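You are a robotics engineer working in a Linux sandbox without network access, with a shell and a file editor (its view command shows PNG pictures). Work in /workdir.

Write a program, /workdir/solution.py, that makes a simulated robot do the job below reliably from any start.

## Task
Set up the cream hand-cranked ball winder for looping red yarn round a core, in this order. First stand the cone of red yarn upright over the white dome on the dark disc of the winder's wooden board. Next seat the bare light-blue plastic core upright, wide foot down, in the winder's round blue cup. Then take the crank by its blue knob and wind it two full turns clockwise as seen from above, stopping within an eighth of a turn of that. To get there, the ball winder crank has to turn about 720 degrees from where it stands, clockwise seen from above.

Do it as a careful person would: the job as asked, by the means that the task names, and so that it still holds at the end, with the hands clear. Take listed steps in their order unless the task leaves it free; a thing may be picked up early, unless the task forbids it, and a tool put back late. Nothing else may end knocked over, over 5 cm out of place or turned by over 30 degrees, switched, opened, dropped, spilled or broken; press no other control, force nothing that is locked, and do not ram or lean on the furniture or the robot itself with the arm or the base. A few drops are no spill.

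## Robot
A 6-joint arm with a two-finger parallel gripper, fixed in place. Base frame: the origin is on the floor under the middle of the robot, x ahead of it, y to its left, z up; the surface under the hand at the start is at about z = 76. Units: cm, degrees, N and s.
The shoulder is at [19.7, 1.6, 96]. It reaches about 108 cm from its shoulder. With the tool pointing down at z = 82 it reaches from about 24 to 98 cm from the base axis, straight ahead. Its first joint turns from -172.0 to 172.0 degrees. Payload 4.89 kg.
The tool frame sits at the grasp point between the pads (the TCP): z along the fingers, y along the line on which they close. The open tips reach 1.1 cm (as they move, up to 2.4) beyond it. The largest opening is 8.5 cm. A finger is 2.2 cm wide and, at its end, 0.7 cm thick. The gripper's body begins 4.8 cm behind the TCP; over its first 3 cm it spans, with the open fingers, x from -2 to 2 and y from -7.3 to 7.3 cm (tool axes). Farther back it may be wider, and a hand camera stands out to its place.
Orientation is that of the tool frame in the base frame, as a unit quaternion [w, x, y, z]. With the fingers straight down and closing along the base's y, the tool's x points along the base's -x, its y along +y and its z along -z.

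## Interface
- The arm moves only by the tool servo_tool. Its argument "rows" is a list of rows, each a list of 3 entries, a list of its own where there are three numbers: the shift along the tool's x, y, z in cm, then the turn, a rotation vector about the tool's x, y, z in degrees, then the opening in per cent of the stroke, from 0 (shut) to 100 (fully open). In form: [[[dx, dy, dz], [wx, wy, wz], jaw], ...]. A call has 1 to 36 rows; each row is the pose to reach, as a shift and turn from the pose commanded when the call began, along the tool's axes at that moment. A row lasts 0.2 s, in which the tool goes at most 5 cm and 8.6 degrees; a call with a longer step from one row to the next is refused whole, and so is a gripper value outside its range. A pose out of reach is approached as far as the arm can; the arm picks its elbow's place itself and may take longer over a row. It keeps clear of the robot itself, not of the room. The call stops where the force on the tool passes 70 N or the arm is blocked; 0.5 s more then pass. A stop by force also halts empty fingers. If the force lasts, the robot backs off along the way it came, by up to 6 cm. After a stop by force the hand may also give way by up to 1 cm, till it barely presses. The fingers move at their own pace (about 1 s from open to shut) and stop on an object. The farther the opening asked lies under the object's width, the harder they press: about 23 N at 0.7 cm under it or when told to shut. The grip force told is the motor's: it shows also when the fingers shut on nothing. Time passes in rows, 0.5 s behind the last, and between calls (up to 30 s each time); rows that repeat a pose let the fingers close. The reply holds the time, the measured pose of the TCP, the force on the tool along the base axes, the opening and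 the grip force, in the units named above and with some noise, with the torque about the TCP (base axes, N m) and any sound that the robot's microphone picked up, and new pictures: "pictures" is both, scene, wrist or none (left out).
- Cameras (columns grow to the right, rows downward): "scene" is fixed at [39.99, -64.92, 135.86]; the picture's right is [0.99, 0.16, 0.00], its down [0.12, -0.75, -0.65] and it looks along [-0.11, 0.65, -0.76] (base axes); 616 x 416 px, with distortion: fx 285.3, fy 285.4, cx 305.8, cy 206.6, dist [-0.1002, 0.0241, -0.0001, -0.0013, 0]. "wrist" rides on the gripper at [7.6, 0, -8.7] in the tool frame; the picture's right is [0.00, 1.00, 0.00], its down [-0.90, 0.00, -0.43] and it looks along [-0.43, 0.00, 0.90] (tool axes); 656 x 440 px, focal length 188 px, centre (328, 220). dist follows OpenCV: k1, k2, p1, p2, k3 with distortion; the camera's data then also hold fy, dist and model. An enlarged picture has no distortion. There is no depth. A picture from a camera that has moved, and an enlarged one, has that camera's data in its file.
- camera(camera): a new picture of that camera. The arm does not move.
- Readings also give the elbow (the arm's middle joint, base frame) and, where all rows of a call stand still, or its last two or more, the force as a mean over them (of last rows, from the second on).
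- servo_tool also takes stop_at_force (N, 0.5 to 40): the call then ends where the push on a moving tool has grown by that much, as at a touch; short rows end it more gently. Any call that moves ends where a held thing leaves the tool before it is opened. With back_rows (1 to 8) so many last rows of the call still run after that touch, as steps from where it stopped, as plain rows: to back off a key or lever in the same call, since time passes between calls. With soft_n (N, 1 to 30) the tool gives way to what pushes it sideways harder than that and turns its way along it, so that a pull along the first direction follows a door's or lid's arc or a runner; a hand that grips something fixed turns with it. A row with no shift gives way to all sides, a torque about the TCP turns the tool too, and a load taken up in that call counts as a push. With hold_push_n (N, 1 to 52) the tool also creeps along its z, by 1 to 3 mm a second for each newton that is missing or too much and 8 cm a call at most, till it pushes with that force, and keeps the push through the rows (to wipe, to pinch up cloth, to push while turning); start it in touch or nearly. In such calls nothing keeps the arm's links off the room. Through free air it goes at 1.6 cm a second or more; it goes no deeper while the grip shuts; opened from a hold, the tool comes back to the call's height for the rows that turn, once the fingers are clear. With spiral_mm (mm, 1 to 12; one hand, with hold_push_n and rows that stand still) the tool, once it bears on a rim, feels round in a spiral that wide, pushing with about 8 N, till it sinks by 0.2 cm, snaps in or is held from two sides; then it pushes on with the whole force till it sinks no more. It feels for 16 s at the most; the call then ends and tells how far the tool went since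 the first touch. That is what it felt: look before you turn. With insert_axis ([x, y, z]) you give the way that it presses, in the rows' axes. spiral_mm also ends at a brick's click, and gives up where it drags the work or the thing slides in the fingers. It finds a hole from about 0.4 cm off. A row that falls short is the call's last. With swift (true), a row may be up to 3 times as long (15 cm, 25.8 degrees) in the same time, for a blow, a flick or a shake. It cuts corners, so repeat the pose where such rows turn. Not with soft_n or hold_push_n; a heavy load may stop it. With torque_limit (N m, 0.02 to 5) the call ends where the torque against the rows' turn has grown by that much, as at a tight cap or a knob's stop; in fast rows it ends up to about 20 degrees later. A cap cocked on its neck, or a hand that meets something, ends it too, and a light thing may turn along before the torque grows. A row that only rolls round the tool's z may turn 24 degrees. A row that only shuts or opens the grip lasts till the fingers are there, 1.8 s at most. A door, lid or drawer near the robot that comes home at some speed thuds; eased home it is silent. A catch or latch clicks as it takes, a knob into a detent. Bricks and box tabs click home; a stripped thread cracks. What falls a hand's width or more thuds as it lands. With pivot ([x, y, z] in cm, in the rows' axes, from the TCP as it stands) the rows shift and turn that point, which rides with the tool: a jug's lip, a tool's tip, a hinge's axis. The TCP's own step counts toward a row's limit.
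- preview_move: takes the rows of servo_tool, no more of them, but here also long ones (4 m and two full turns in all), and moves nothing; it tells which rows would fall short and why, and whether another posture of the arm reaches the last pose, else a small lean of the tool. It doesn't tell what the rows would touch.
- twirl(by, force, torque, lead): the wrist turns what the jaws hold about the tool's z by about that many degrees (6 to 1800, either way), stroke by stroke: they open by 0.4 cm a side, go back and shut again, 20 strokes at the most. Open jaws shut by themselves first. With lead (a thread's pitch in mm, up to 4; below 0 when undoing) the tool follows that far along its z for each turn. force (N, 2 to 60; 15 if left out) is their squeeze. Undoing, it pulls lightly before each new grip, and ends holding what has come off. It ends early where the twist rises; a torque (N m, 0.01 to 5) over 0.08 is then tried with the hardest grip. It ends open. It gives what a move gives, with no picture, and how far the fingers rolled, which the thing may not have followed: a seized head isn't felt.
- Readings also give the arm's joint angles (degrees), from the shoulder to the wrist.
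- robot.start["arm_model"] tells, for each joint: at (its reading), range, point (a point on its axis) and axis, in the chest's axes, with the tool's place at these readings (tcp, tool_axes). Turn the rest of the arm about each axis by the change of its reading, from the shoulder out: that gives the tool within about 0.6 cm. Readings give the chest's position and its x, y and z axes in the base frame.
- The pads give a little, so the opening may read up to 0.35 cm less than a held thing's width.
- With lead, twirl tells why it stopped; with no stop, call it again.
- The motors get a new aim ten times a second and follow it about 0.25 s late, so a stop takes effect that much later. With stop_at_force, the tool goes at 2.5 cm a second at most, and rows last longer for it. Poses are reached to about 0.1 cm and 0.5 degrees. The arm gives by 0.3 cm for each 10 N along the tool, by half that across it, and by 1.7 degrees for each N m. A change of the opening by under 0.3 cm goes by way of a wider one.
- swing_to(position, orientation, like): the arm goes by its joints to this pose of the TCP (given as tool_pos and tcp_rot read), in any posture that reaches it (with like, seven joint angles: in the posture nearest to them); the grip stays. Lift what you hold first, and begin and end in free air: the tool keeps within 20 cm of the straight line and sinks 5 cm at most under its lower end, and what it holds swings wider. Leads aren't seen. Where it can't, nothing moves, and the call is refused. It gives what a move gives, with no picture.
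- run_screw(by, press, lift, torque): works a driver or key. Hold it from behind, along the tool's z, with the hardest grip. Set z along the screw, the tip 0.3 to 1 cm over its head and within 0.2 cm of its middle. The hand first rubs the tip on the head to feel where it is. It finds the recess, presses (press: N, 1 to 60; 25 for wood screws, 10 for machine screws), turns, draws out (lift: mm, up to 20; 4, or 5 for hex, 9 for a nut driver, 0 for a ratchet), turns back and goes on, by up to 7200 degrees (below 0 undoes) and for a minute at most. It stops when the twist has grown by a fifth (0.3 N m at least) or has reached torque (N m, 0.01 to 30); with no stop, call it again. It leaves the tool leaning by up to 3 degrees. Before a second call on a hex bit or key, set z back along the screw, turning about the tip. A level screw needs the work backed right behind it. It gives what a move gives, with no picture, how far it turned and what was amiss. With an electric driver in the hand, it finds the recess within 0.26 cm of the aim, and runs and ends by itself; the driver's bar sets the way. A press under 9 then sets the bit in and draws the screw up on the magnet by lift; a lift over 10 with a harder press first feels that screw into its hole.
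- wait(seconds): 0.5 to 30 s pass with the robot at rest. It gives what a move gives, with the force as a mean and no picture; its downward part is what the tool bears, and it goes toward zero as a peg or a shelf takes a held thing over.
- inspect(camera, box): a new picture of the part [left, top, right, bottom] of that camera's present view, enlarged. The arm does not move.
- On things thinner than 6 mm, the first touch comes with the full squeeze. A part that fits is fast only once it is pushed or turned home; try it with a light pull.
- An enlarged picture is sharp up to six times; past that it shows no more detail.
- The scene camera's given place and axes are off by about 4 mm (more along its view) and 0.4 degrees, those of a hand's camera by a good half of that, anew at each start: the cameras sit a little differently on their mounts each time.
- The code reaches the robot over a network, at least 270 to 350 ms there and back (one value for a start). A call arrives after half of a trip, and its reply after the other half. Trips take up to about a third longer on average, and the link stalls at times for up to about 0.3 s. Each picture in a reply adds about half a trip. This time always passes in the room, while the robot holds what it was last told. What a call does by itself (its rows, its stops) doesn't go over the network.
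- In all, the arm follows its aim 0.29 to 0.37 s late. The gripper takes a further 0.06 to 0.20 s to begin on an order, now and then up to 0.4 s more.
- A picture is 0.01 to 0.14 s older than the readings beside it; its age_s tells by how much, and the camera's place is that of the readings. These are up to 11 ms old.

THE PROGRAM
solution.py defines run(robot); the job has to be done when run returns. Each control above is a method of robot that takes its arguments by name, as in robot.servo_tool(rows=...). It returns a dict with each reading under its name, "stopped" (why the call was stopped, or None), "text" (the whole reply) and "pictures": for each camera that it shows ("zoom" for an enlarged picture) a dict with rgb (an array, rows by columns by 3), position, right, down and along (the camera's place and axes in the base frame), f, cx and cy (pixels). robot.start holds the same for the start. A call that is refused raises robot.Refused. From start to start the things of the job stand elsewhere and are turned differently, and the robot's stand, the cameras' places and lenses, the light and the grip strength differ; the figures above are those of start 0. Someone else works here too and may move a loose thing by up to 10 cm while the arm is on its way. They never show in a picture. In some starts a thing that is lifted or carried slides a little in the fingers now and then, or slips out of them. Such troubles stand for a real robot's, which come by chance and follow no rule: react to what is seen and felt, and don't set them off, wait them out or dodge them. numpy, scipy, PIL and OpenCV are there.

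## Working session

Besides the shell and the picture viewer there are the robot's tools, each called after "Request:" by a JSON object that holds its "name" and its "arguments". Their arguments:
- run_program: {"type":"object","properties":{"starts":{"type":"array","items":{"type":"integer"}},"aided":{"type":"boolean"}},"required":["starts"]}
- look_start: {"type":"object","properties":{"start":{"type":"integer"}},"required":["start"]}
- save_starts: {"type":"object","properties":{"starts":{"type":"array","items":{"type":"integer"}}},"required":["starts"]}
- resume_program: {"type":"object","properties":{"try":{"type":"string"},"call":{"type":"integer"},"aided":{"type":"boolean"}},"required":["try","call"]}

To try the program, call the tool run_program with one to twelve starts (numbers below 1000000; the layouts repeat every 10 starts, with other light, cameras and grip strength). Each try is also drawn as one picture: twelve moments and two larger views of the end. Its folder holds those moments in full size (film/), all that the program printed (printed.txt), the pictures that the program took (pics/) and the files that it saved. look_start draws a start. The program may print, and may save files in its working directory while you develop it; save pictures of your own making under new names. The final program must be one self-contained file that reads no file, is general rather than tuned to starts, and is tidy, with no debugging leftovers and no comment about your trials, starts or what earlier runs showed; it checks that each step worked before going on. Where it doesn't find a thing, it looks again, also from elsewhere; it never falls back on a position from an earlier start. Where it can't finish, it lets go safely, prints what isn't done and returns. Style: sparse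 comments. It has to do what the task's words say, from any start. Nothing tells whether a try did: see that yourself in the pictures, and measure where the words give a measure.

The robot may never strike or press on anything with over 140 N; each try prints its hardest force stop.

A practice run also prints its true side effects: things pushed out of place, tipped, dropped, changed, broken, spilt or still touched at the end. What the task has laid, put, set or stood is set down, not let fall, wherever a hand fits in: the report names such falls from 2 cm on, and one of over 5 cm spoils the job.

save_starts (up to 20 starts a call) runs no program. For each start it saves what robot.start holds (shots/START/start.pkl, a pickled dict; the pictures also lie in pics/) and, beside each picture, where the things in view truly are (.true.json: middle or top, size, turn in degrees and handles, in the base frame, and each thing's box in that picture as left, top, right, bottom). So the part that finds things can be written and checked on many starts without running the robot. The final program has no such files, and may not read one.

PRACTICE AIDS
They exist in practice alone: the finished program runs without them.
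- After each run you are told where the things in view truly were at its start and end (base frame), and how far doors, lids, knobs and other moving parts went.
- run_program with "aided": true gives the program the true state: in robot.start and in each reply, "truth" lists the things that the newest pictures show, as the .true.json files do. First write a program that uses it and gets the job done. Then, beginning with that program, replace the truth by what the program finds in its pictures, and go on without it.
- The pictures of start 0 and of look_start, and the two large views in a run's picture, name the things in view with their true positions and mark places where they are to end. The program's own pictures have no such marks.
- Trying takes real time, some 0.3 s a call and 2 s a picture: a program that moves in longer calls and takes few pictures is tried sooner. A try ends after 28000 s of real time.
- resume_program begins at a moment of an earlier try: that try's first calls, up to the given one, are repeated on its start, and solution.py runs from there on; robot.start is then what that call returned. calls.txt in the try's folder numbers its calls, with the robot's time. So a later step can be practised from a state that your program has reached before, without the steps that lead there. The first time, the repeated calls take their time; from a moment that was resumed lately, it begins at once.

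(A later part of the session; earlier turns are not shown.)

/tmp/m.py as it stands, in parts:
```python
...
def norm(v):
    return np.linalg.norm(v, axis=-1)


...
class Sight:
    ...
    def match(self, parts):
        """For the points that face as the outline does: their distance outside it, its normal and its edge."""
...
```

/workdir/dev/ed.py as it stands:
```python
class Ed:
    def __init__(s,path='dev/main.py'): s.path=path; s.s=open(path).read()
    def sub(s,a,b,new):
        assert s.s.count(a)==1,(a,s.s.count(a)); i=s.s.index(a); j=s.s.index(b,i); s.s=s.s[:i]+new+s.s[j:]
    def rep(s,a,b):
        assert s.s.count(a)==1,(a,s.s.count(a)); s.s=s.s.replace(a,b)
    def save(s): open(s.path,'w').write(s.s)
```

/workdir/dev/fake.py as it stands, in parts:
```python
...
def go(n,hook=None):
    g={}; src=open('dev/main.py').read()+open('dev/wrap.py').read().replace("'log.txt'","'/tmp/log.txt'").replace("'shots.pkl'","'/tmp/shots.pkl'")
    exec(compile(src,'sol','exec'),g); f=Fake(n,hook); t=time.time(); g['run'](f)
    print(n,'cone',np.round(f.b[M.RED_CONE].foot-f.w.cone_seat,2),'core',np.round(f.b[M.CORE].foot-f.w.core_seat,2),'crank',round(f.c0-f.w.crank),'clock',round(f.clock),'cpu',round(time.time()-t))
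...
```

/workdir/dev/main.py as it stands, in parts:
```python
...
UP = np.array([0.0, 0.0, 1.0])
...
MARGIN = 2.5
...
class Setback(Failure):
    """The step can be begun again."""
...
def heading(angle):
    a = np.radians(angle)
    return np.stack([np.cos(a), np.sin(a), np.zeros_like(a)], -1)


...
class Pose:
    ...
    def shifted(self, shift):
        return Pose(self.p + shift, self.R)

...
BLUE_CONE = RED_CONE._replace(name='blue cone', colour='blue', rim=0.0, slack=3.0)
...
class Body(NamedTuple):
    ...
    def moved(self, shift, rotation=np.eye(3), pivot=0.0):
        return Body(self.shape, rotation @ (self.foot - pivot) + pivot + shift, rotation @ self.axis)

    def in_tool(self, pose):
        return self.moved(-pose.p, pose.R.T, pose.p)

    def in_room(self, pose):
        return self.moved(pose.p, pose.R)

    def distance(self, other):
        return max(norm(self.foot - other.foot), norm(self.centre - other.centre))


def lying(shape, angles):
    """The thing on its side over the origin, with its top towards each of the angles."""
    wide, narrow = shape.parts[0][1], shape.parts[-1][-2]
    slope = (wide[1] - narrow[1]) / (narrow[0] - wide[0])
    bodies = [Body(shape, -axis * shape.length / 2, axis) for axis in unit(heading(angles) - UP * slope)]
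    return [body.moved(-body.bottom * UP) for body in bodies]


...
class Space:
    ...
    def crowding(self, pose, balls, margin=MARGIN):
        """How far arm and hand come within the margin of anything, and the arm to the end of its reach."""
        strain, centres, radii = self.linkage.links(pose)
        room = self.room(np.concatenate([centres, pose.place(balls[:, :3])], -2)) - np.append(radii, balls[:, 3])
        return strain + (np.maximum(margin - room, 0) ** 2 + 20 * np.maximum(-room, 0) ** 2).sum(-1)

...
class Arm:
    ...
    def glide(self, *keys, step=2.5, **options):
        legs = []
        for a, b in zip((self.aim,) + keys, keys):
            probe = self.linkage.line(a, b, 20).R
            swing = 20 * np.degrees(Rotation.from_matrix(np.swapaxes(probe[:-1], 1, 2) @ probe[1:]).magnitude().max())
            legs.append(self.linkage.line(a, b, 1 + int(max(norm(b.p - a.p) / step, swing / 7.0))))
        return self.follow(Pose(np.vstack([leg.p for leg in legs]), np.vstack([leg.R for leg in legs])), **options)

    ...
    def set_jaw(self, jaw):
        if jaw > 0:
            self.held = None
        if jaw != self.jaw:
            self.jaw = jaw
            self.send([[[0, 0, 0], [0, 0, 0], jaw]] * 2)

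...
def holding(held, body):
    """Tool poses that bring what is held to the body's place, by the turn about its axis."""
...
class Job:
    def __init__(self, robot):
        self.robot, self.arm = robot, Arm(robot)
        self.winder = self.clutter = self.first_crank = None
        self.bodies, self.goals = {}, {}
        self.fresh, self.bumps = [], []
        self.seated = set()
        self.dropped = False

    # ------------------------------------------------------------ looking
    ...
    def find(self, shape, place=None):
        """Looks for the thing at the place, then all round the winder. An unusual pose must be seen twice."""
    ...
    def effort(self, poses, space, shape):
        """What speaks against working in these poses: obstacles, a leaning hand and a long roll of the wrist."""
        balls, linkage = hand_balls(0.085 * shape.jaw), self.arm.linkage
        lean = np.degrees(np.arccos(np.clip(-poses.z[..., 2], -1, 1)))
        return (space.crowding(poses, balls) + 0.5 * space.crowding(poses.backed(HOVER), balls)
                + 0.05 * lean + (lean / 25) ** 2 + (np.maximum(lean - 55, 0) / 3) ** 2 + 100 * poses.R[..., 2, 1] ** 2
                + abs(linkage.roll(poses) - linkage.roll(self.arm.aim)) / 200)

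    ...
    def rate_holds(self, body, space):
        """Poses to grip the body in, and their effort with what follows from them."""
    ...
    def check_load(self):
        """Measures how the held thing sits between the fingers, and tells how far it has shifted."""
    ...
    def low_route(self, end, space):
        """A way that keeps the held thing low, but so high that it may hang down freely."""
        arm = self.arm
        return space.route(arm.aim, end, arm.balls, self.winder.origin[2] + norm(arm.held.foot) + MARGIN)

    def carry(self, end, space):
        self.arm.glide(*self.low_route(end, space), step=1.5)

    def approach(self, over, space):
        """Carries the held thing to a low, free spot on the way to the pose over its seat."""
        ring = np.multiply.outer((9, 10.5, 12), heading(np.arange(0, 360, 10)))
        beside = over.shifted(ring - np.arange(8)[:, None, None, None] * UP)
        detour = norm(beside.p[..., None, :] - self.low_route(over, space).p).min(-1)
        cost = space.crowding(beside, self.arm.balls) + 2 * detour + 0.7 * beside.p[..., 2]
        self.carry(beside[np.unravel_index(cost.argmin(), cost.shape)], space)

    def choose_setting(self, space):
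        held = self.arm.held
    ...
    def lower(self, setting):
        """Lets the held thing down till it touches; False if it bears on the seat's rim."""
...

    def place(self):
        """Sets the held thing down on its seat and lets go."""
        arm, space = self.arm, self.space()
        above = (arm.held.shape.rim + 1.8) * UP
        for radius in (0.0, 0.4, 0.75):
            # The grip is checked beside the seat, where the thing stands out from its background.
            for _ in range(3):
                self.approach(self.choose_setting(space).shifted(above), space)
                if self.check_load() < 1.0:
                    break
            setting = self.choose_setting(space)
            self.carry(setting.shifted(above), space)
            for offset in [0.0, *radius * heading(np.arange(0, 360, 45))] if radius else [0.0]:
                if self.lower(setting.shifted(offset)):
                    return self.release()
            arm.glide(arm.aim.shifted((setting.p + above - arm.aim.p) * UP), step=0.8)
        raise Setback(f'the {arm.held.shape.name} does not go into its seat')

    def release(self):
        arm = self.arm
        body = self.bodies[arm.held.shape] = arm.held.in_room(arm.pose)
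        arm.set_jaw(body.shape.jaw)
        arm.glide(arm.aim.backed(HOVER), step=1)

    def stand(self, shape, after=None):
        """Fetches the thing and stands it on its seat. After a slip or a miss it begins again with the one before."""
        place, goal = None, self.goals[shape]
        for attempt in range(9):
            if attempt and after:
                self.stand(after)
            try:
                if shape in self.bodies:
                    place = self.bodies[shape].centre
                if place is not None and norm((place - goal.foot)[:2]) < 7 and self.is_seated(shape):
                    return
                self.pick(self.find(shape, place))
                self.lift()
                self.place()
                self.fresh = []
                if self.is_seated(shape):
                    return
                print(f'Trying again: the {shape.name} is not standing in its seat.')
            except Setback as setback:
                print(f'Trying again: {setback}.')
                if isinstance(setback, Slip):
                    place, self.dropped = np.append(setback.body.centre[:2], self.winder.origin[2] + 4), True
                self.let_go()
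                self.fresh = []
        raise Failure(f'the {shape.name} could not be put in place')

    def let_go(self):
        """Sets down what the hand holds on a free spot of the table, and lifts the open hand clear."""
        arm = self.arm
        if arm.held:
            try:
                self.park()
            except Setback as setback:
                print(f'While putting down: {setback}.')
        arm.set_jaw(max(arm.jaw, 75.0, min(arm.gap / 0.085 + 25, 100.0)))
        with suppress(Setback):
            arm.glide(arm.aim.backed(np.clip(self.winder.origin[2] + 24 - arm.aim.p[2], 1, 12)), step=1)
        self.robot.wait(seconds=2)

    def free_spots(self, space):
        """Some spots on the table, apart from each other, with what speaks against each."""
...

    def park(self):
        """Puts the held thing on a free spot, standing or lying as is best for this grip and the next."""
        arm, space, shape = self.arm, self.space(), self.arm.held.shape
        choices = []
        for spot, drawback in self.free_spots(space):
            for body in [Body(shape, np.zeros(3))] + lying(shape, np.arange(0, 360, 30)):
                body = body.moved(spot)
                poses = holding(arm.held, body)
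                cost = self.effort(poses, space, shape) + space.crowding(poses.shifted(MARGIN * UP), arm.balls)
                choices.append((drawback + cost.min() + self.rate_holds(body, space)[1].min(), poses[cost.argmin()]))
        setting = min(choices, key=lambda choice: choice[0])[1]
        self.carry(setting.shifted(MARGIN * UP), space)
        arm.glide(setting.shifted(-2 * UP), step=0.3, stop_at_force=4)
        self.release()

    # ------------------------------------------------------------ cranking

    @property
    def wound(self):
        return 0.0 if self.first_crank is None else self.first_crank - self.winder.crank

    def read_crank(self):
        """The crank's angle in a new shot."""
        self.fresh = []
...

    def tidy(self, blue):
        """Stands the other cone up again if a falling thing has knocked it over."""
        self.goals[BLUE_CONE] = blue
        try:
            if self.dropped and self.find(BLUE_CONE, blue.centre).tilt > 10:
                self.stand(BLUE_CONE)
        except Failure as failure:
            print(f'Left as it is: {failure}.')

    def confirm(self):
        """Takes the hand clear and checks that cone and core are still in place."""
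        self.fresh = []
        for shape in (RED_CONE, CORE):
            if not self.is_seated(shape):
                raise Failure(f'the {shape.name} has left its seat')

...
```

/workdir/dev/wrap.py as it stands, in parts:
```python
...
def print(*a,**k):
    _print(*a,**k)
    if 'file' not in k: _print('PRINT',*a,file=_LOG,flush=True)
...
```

View /tmp/a.png

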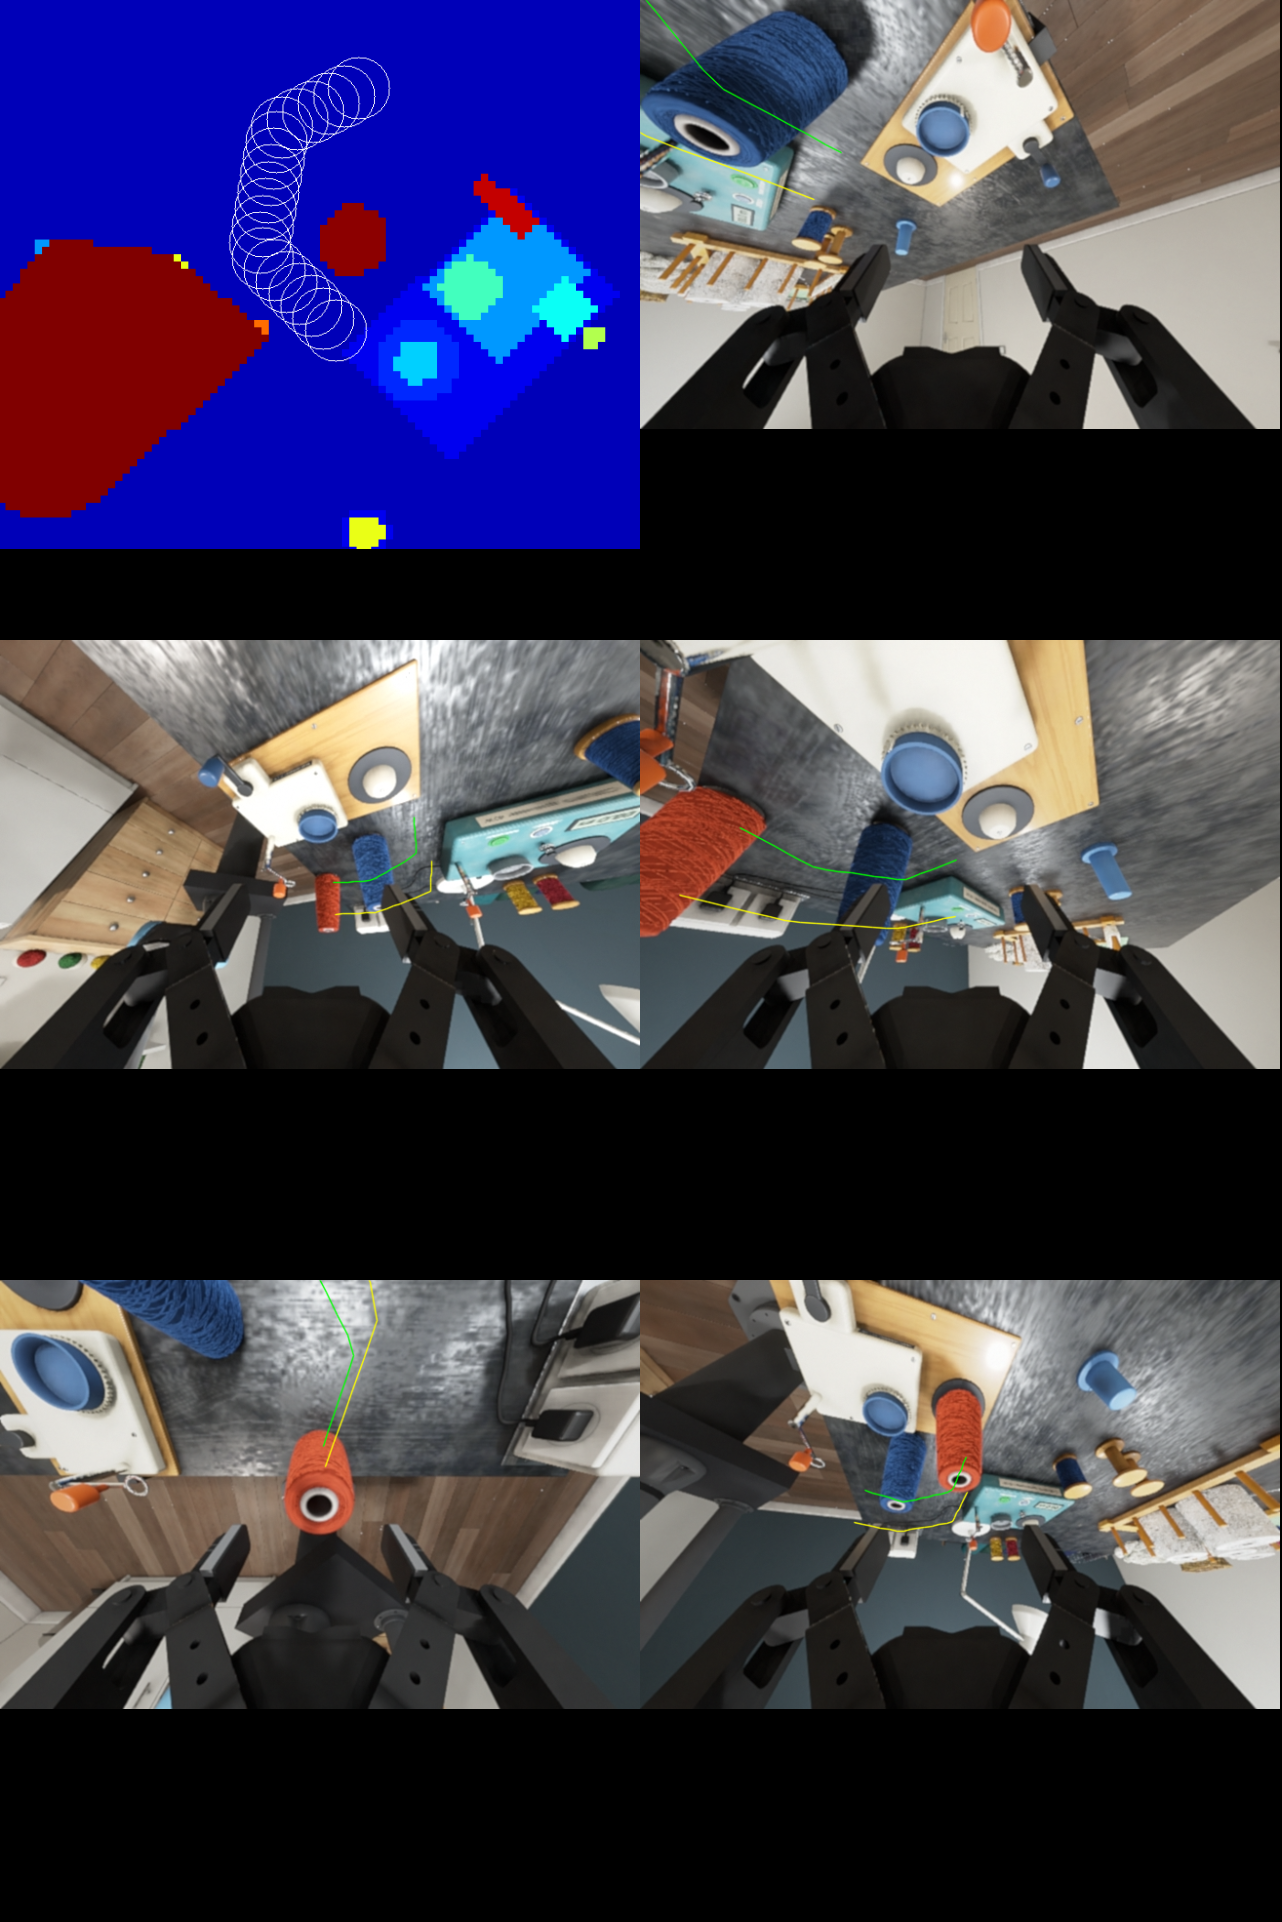

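```bash
cd /workdir; cat > dev/t33.py <<'EOF'
import re,glob,numpy as np
rows=[]
for f in sorted(glob.glob('runs/0[12]*_start*/log.txt')):
    prev=None
    for l in open(f):
        m=re.match(r'picked call (\d+) gap ([\d.]+) [\d.]+ held (\[.*?\]) (\[.*?\])',l)
        if m: prev=(float(m[2]),np.array(eval(m[3])),np.array(eval(m[4])))
        m=re.match(r'load call (\d+) (\[.*?\]) (\[.*?\]) (red cone|core|blue cone).* gap ([\d.]+)',l)
        if m and prev:
            cur=(float(m[5]),np.array(eval(m[2])),np.array(eval(m[3])))
            rows.append((m[4],f.split('/')[1],prev[0]-cur[0],prev[1]@prev[2]-cur[1]@cur[2],np.linalg.norm(prev[1]-cur[1]))); prev=cur
for name in ('red cone','core'):
    R=[r for r in rows if r[0]==name]; d=np.array([r[2] for r in R])
    print(name,len(R),np.histogram(d,[-9,-.1,-.045,-.025,-.005,.005,.025,.045,.065,.1,.2,.4,9])[0])
    print([(r[1],round(r[2],2),round(float(r[3]),1),round(float(r[4]),1)) for r in R if abs(r[2])>.035 or r[4]>1.2])
EOF
python dev/t33.py
```

```text
red cone 225 [  1   0   0   0 155   6  13   8   8   6   8  20]
[('011_start25', 0.36, 2.2, 2.2), ('011_start25', 0.06, 0.1, 0.1), ('011_start28', 0.37, 2.0, 2.0), ('011_start28', 0.04, -0.1, 0.3), ('011_start29', 0.4, 2.3, 2.3), ('012_start35', 0.65, 2.7, 3.6), ('012_start35', 0.02, 2.2, 2.3), ('012_start36', 0.36, 2.3, 2.4), ('012_start36', 0.8, 1.2, 2.6), ('012_start36', 0.1, 0.7, 0.9), ('014_start31', 0.06, -0.1, 0.1), ('014_start35', 0.07, 0.4, 0.9), ('014_start38', -0.2, 0.2, 2.8), ('014_start38', 0.0, -0.1, 1.3), ('014_start38', 0.5, 0.3, 3.5), ('015_start17', 0.67, 4.6, 7.6), ('015_start17', 0.0, 0.2, 1.6), ('015_start31', 0.08, 0.5, 0.5), ('015_start38', 0.09, 0.2, 0.2), ('015_start6', 0.1, 0.9, 1.0), ('016_start17', 0.06, 0.3, 0.3), ('016_start17', 0.6, -0.1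, 1.9), ('016_start20', 0.19, -0.1, 0.1), ('016_start20', 0.04, -0.1, 0.1), ('016_start20', 0.04, 0.1, 0.1), ('016_start25', 0.04, 0.5, 0.5), ('016_start25', 0.0, 0.8, 1.5), ('016_start36', 0.46, 0.3, 2.5), ('016_start36', 0.13, 0.0, 0.1), ('017_start25', 0.95, 3.9, 4.0), ('017_start25', 0.06, -0.2, 0.2), ('017_start26', 0.33, 1.9, 2.4), ('017_start26', 0.47, 0.5, 1.3), ('017_start26', 0.08, 0.1, 0.1), ('017_start27', 0.13, 0.1, 0.1), ('017_start27', 0.67, 2.1, 3.3), ('017_start28', 0.62, 2.0, 3.4), ('017_start28', 0.06, 0.0, 0.3), ('017_start28', 0.98, 3.4, 3.4), ('017_start31', 0.9, 3.6, 9.0), ('017_start34', 0.42, 4.4, 8.2), ('017_start34', 0.0, 0.1, 2.7), ('017_start34', 0.0, 0.8, 2.8), ('018_start25', 0.39, 2.3, 4.2), ('018_start26', 0.04, 0.2, 0.2), ('018_start28', 0.69, 1.9, 1.9), ('018_start28', 0.75, 2.3, 2.9), ('018_start31', 0.06, 0.1, 0.1), ('018_start34', 0.05, -0.0, 0.0), ('018_start34', 0.52, 2.1, 2.7), ('018_start34', 0.31, 1.2, 1.3), ('018_start34', 0.18, 0.0, 0.2), ('018_start34', 0.79, 2.0, 3.2), ('018_start40', 0.99, 4.2, 9.5), ('018_start41', 0.09, 0.6, 2.4), ('018_start42', 0.07, -0.0, 0.1), ('018_start42', 0.18, 2.0, 4.6), ('018_start43', 0.87, 2.0, 3.3), ('020_start11', 0.21, 0.2, 0.2), ('020_start2', 0.05, 0.0, 0.0), ('022_start119', 0.57, 2.0, 2.8), ('022_start119', 0.1, 0.0, 0.4)]
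core 189 [  2   0   0   0 167   2   4   5   3   3   2   1]
[('012_start32', 0.06, 1.3, 1.3), ('012_start37', 0.05, 0.5, 0.5), ('012_start37', 0.11, 2.3, 2.3), ('014_start33', 0.19, 0.8, 1.1), ('014_start35', 0.04, 0.4, 0.4), ('014_start38', 0.0, 0.7, 2.0), ('014_start38', 0.08, 0.1, 1.0), ('015_start17', 0.04, 0.1, 0.2), ('015_start6', 0.05, 0.4, 0.9), ('016_start13', 0.37, 4.8, 4.8), ('016_start13', 0.06, 0.5, 0.5), ('016_start21', 0.24, 3.8, 3.9), ('016_start36', 0.06, 0.5, 0.6), ('017_start27', -0.16, 0.0, 0.0), ('017_start28', 0.15, 1.8, 2.1), ('017_start28', 0.0, 1.0, 1.7), ('017_start29', 0.08, 0.2, 0.2), ('017_start31', -0.17, 0.0, 0.0), ('018_start25', 0.04, 0.1, 0.2), ('018_start41', 0.68, 2.6, 2.8), ('018_start41', 0.08, 0.8, 0.8)]
```

```bash
cd /workdir; python - <<'EOF'
import sys; sys.path.insert(0,'dev')
from ed import Ed
e=Ed()
e.rep("        self.dropped = False\n","        self.mishap = False\n")
e.rep("place, self.dropped = np.append","place, self.mishap = np.append")
e.sub("    def carry(self, end, space):","    def approach(",'''    def carry(self, end, space):
        """Goes in short legs, as a thing that slides down drags and swings wide; False as soon as it has slid."""
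        arm, way, gap = self.arm, self.low_route(end, space), self.arm.gap
        for first in range(0, len(way.p), 3):
            arm.glide(*way[first:first + 3], step=1.5)
            if gap - arm.gap > arm.held.shape.taper:
                print(f'The {arm.held.shape.name} has slid in the fingers.')
                self.mishap = True
                return False
        return True

''')
e.rep("        self.carry(beside[np.unravel_index(cost.argmin(), cost.shape)], space)\n",
      "        return self.carry(beside[np.unravel_index(cost.argmin(), cost.shape)], space)\n")
e.sub("    def place(self):","    def release(self):",'''    def bring(self, above, space):
        """Carries the held thing to that height over its seat, and gives the pose to set it down in."""
        for count in range(7):
            arrived = self.approach(self.choose_setting(space).shifted(above), space)
            # The grip is checked beside the seat, where the thing stands out from its background.
            steady = self.check_load() < 1.0 or count > 2
            if arrived and steady:
                setting = self.choose_setting(space)
                if self.carry(setting.shifted(above), space):
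                    return setting
                self.check_load()
        raise Setback(f'the {self.arm.held.shape.name} keeps sliding')

    def place(self):
        """Sets the held thing down on its seat and lets go."""
        arm, space = self.arm, self.space()
        above = (arm.held.shape.rim + 1.8) * UP
        for radius in (0.0, 0.4, 0.75):
            setting = self.bring(above, space)
            for offset in [0.0, *radius * heading(np.arange(0, 360, 45))] if radius else [0.0]:
                if self.lower(setting.shifted(offset)):
                    return self.release()
            arm.glide(arm.aim.shifted((setting.p + above - arm.aim.p) * UP), step=0.8)
        raise Setback(f'the {arm.held.shape.name} does not go into its seat')

''')
e.sub("        if arm.held:\n            try:\n                self.park()","        arm.set_jaw(max(arm.jaw",'''        for step in (self.park, self.set_down):
            try:
                if arm.held:
                    step()
            except Setback as setback:
                print(f'While putting down: {setback}.')
''')
e.sub("    def park(self):","    # ------------------------------------------------------------ cranking",'''    def choose_parking(self, space):
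        """The pose that puts the held thing on a free spot, standing or lying as is best for this grip and the next."""
        arm, shape, choices = self.arm, self.arm.held.shape, []
        for spot, drawback in self.free_spots(space):
            for body in [Body(shape, np.zeros(3))] + lying(shape, np.arange(0, 360, 30)):
                body = body.moved(spot)
                poses = holding(arm.held, body)
                cost = self.effort(poses, space, shape) + space.crowding(poses.shifted(MARGIN * UP), arm.balls)
                choices.append((drawback + cost.min() + self.rate_holds(body, space)[1].min(), poses[cost.argmin()]))
        return min(choices, key=lambda choice: choice[0])[1]

    def park(self):
        space = self.space()
        for _ in range(3):
            if self.carry(self.choose_parking(space).shifted(MARGIN * UP), space):
                return
            self.check_load()

    def set_down(self):
        """Lowers the held thing till it touches, and lets go."""
        arm = self.arm
        height = max(arm.held.in_room(arm.pose).bottom - self.winder.origin[2], 0)
        arm.glide(arm.aim.shifted(-(height + 2) * UP), step=0.3, stop_at_force=4)
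        self.release()

''')
e.sub("    def tidy(self, blue):","    def confirm(self):",'''    def tidy(self, blue):
        """Stands the other cone back in its place if a sliding or falling thing has knocked it away."""
        self.goals[BLUE_CONE] = blue
        try:
            if self.mishap and self.find(BLUE_CONE, blue.centre).distance(blue) > 4:
                self.stand(BLUE_CONE)
        except Failure as failure:
            print(f'Left as it is: {failure}.')

''')
e.save()
EOF
awk 'length>120' dev/main.py; grep -n "dropped\|mishap" dev/main.py dev/drop.py dev/fake.py; cat dev/drop.py; sed -n 1,80p dev/fake.py; cat dev/sum.py
```

```text
dev/main.py:848:        self.mishap = False
dev/main.py:1116:                self.mishap = True
dev/main.py:1203:                    place, self.mishap = np.append(setback.body.centre[:2], self.winder.origin[2] + 4), True
dev/main.py:1344:            if self.mishap and self.find(BLUE_CONE, blue.centre).distance(blue) > 4:

# ---- injected drops (development only)
import random as _random
_D={}
_carry=Job.carry
def _carry2(self,end,space,*a):
    arm=self.arm; name=arm.held.shape.name
    if 'rng' not in _D: _D['rng']=_random.Random(int(abs(arm.mount[0])*1e7))
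    rng=_D['rng']; n=_D.setdefault(name,[0,rng.choice((1,1,2)) if name in DROP else 99]); n[0]+=1
    if n[0]!=n[1]: return _carry(self,end,space,*a)
    follow=arm.follow
    def f(poses,**o):
        k=rng.randint(min(2,len(poses.p)),len(poses.p)); follow(poses[:k],**o)
        held=arm.held; _log('INJECT',name,'carry',n[0],'row',k,'of',len(poses.p),'foot',_r(held.in_room(arm.pose).foot,1))
        more=poses[k:k+4] if k<len(poses.p) else poses[k-1:k]
        arm.held=None; arm.jaw=min(100,(arm.gap+1.2)/0.085); follow(more); arm.jaw=0.0
        arm.held=held; arm.send([[[0,0,0],[0,0,0],0]]*2)
    arm.follow=f
    try: _carry(self,end,space,*a)
    finally: del arm.follow
Job.carry=_carry2
DROP=('red cone','core')
"""Kinematic stand-in robot with a flat-colour renderer, to shake out code paths offline."""
import sys,pickle,time,os; sys.path.insert(0,'dev')
import numpy as np, cv2
from scipy.spatial.transform import Rotation
import main as M, truth
class Refused(Exception): pass
class Fake:
    Refused=Refused
    def __init__(s,n,hook=None):
        st=pickle.load(open(f'shots/{n}/start.pkl','rb')); t={}
        for k in range(n%10,40,10): truth.parse(truth.things(k),t)
        s.t=t; s.w=M.Winder(np.append(t['cup'][:2],76),t['yaw']-180,t['yaw']-90); s.c0=s.w.crank
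        s.b={sh:M.Body(sh,np.append(t[k][:2],76)) for sh,k in ((M.RED_CONE,'red'),(M.BLUE_CONE,'blue'),(M.CORE,'core'))}
        s.pose=M.Pose(np.array(st['tool_pos']),Rotation.from_quat(np.roll(st['tcp_rot'],-1)).as_matrix()); s.gap=8.5; s.held=None; s.knob=False; s.clock=0; s.hook=hook
        s.L=M.Linkage(st); s.start=dict(st); s.start['pictures']=dict(st['pictures'],wrist=s.pic()); s.start['truth']=s.truth()
    def truth(s):
        T=[dict(name='ball winder chuck',top=s.w.core_seat,yaw=s.t['yaw']),dict(name='ball winder cone seat',top=s.w.cone_seat),dict(name='ball winder crank',handles=[s.w.knob.centre],now=s.c0-s.w.crank)]
        for sh,b in s.b.items(): T.append(dict(name='ball winder core' if sh==M.CORE else 'small yarn cone',centre=b.centre,tilt=round(b.tilt),yaw=s.t['yaw']+(20 if sh==M.RED_CONE else 0)))
        return T
    def pic(s,box=None):
        R=s.pose.R; al=R@M.unit(np.array([-.43,0,.9])); p=dict(position=s.pose.p+R@[7.6,0,-8.7],right=R[:,1],down=np.cross(al,R[:,1]),along=al,f=188.,cx=328.,cy=220.)
        W,H=656,440
        if box:
            k=min(656/(box[2]-box[0]),440/(box[3]-box[1])); p.update(f=188*k,cx=(328-box[0])*k,cy=(220-box[1])*k); W,H=int((box[2]-box[0])*k),int((box[3]-box[1])*k)
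        im=np.full((H,W,3),100,np.uint8); p['rgb']=im; sh=M.Shot(p); so=s.w.solids()
        blue=(85,115,160)
        items=[([so[0]],(215,185,125)),([so[5]],(90,90,90)),([so[6]],(235,232,225)),([so[1]],(235,232,225)),([so[2]],(235,232,225)),([so[4]],blue)]
        bs=sorted([s.w.knob,*s.b.values()],key=lambda b:-M.norm(b.centre-p['position']))
        items+=[(b.outline(),(200,70,40) if b.shape==M.RED_CONE else blue) for b in bs]
        for parts,col in items:
            for h in sh.hulls(parts): cv2.fillConvexPoly(im,h,col,cv2.LINE_8,3)
        im[sh.cover([s.pose.place(b) for b in M.finger_boxes(s.gap+.6)])]=25
        return p
    def reply(s,stopped=None,pictures=None):
        r=dict(stopped=stopped,text='',clock=round(s.clock,1),tool_pos=s.pose.p.tolist(),tcp_rot=np.roll(Rotation.from_matrix(s.pose.R).as_quat(),1).tolist(),finger_gap=s.gap,grasp_force=0,wrist_force=[0,0,0],truth=s.truth())
        if pictures: r['pictures']={'wrist':s.pic()}
        return r
    def floor(s,b):
        for seat in (s.w.cone_seat,s.w.core_seat):
            if M.norm((b.foot-seat)[:2])<.5: return seat[2]
        return 76
    def servo_tool(s,rows,pictures=None,stop_at_force=None):
        assert 0<len(rows)<=36
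        p0=s.pose
        for d,w,j in rows:
            n=M.Pose(p0.p+p0.R@d,p0.R@Rotation.from_rotvec(w,degrees=True).as_matrix()); s.clock+=.2
            assert M.norm(n.p-s.pose.p)<=5 and np.degrees(Rotation.from_matrix(n.R.T@s.pose.R).magnitude())<=8.6
            assert abs(s.L.roll(n)-s.L.roll(s.pose))<30
            s.pose=n
            if j>0: s.gap=.085*j; s.held=None; s.knob=False
            elif not s.held and not s.knob:
                s.gap=0
                for sh,b in s.b.items():
                    h=(n.p-b.foot)@b.axis
                    if M.norm(b.foot+b.axis*h-n.p)<2 and 0<h<sh.length: s.held=b.in_tool(n); s.gap=sh.girth(h)-.1
                if M.norm(s.w.knob.centre-n.p)<2: s.knob=True; s.gap=2.3
            if s.knob:
                a=n.p-s.w.at((-7.2,11.5,0)); s.w=s.w._replace(crank=s.w.crank+M.wrap(np.degrees(np.arctan2(a[1],a[0]))-s.w.crank))
            if s.held:
                b=s.b[s.held.shape]=s.held.in_room(n)
                if stop_at_force and (b.foot[2]<s.floor(b) if b.tilt<20 else b.bottom<75.9): return s.reply('the force on the tool changed by as much as was asked')
            if s.hook and s.hook(s): s.held=None; s.gap=0; return s.reply('the held thing left the tool')
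        return s.reply(None,pictures)
    def inspect(s,camera,box): return dict(s.reply(),pictures={'zoom':s.pic(box)})
    def wait(s,seconds): return s.reply()
def lying(shape,xy,az):
    r0,r1=(4.29,3.1) if shape.length>12 else (2.88,1.6)
    ax=M.unit(M.heading(az)-M.UP*(r0-r1)/(15 if shape.length>12 else 8.2)); b=M.Body(shape,np.append(xy,0)-ax*shape.length/2,ax)
    return b.moved(M.UP*(76-np.vstack(b.outline())[:,2].min()))
def go(n,hook=None):
    g={}; src=open('dev/main.py').read()+open('dev/wrap.py').read().replace("'log.txt'","'/tmp/log.txt'").replace("'shots.pkl'","'/tmp/shots.pkl'")
    exec(compile(src,'sol','exec'),g); f=Fake(n,hook); t=time.time(); g['run'](f)
    print(n,'cone',np.round(f.b[M.RED_CONE].foot-f.w.cone_seat,2),'core',np.round(f.b[M.CORE].foot-f.w.core_seat,2),'crank',round(f.c0-f.w.crank),'clock',round(f.clock),'cpu',round(time.time()-t))
if __name__=='__main__':
    for n in sys.argv[1:]: go(int(n))
import sys,re,glob
for d in sys.argv[1:]:
    print('==',d)
    for l in open(d+'/log.txt'):
        if re.match(r'INJECT|parked|PRINT|Traceback|\w+Error|hold|is_seated False|winder False',l) or l.startswith('   call') and 'as was asked' not in l or l.startswith('locate') and ' True ' in l and 'tilt=0.0 ' not in l:
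            l=re.sub(r'stopped in row \d+: |; the commanded[^[]*| cpu [\d.]+','',l.strip())
            print('  ',l[:150])
```

```bash
cd /workdir; cat > dev/t34.py <<'EOF'
import sys; sys.path.insert(0,'dev')
from fake import *
def mk(times,amount):
    st={'n':0}
    def hook(s):
        if s.held and s.held.shape in (M.RED_CONE,M.CORE):
            st['n']+=1
            if st['n'] in times:
                b=s.held.in_room(s.pose).moved(-amount*M.UP); s.held=b.in_tool(s.pose); s.b[b.shape]=b; s.gap-=amount*b.shape.taper
        return False
    return hook
for n,times,amount in ((9,(25,),2.0),(3,(15,40,120),1.7)):
    go(n,mk(times,amount))
    print(''.join(l[:150].rstrip()+'\n' for l in open('/tmp/log.txt') if l.startswith(('PRINT','load','parked','release','Trace'))))
EOF
timeout 550 python dev/t34.py; cat dev/main.py dev/wrap.py > solution.py
```

```text
The red cone has slid in the fingers.
Done: the crank has turned 720 degrees.
9 cone [ 0.04  0.01 -0.28] core [-0.01  0.03 -0.  ] crank 720 clock 202 cpu 35
load call 27 [0.03, -0.0, 13.22] [-0.003, -0.001, -1.0] red cone c=[31.3, -31.9, 87.3] tilt=0.2 ERR=[-0.01, 0.03, 0.08] truetilt=0 [0.98, 0.98, 0.8, 0
PRINT The red cone has slid in the fingers.
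load call 32 [0.01, -0.01, 15.32] [0.002, 0.001, -1.0] red cone c=[44.6, -45.3, 85.1] tilt=0.2 ERR=[-0.03, 0.05, -0.02] truetilt=0 [0.98, 0.98, 0.8, 0
load call 39 [0.01, -0.01, 15.32] [0.002, 0.0, -1.0] red cone c=[67.5, -37.5, 87.2] tilt=0.0 ERR=[-0.04, 0.03, -0.02] truetilt=0 [0.98, 0.98, 0.8, 0.7
release call 45 foot [69.58, -25.7, 77.5] F [0, 0, 0] t 53.4
load call 64 [1.74, 0.0, 6.24] [-0.259, 0.001, -0.966] core c=[92.5, -32.2, 83.2] tilt=1.0 ERR=[-0.04, 0.05, -0.09] truetilt=0 [0.99, 0.99, 0.99, 0.55
load call 71 [1.73, -0.0, 6.24] [-0.244, 0.011, -0.97] core c=[70.8, -14.3, 87.5] tilt=1.1 ERR=[0.02, 0.13, -0.08] truetilt=1 [0.99, 0.99, 0.99, 0.55]
release call 77 foot [59.49, -18.5, 81.32] F [0, 0, 0] t 88.4
PRINT Done: the crank has turned 720 degrees.

The red cone has slid in the fingers.
Trying again: the red cone hangs by its tip.
The red cone has slid in the fingers.
Done: the crank has turned 720 degrees.
3 cone [ 0.03  0.05 -0.26] core [-0.04  0.   -0.11] crank 720 clock 212 cpu 40
load call 27 [0.03, 0.01, 13.22] [-0.003, -0.001, -1.0] red cone c=[38.5, -32.2, 87.3] tilt=0.2 ERR=[-0.01, 0.03, 0.08] truetilt=0 [0.98, 0.98, 0.8, 0
PRINT The red cone has slid in the fingers.
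load call 31 [0.01, -0.01, 15.04] [0.003, 0.002, -1.0] red cone c=[52.3, -33.9, 85.4] tilt=0.4 ERR=[-0.04, 0.05, -0.04] truetilt=0 [0.98, 0.98, 0.8, 0
load call 34 [0.01, 0.01, 15.04] [0.002, -0.001, -1.0] red cone c=[57.0, -34.6, 87.2] tilt=0.2 ERR=[-0.04, 0.04, -0.04] truetilt=0 [0.98, 0.98, 0.8, 0
load call 44 [0.01, 0.0, 16.72] [-0.0, -0.0, -1.0] red cone c=[73.9, -33.8, 86.5] tilt=0.1 ERR=[-0.03, 0.02, -0.03] truetilt=0 [0.98, 0.98, 0.8, 0.75]
PRINT Trying again: the red cone hangs by its tip.
parked core c=[82.1, -28.3, 80.7] tilt=0.0 ERR=[-0.07, 0.05, -0.0] truetilt=0 cpu 2.0
release call 50 foot [83.54, -7.2, 75.8] F [0, 0, 0] t 53.2
load call 67 [-0.09, -0.0, 13.53] [0.001, -0.001, -1.0] red cone c=[83.6, -7.3, 87.0] tilt=0.1 ERR=[0.02, -0.04, -0.06] truetilt=0 [0.97, 0.97, 0.79,
PRINT The red cone has slid in the fingers.
load call 72 [-0.1, -0.01, 15.2] [0.002, 0.0, -1.0] red cone c=[72.8, -21.3, 86.5] tilt=0.1 ERR=[0.01, -0.05, -0.03] truetilt=0 [0.97, 0.97, 0.79, 0.7
load call 75 [-0.1, -0.0, 15.21] [-0.001, -0.001, -1.0] red cone c=[72.8, -21.2, 88.2] tilt=0.2 ERR=[-0.01, -0.03, -0.04] truetilt=0 [0.97, 0.97, 0.79
release call 80 foot [66.08, -29.3, 77.5] F [0, 0, 0] t 79.4
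load call 97 [0.01, -0.01, 6.37] [0.023, 0.0, -1.0] core c=[82.3, -28.3, 83.3] tilt=1.3 ERR=[0.1, 0.1, 0.03] truetilt=0 [0.99, 0.99, 0.99, 0.71] gap 3
load call 104 [0.0, 0.0, 6.37] [0.029, -0.016, -0.999] core c=[66.4, -16.0, 87.4] tilt=1.0 ERR=[0.14, 0.11, 0.03] truetilt=1 [0.99, 0.99, 0.99, 0.71]
release call 110 foot [55.99, -22.1, 81.32] F [0, 0, 0] t 108.4
PRINT Done: the crank has turned 720 degrees.
```

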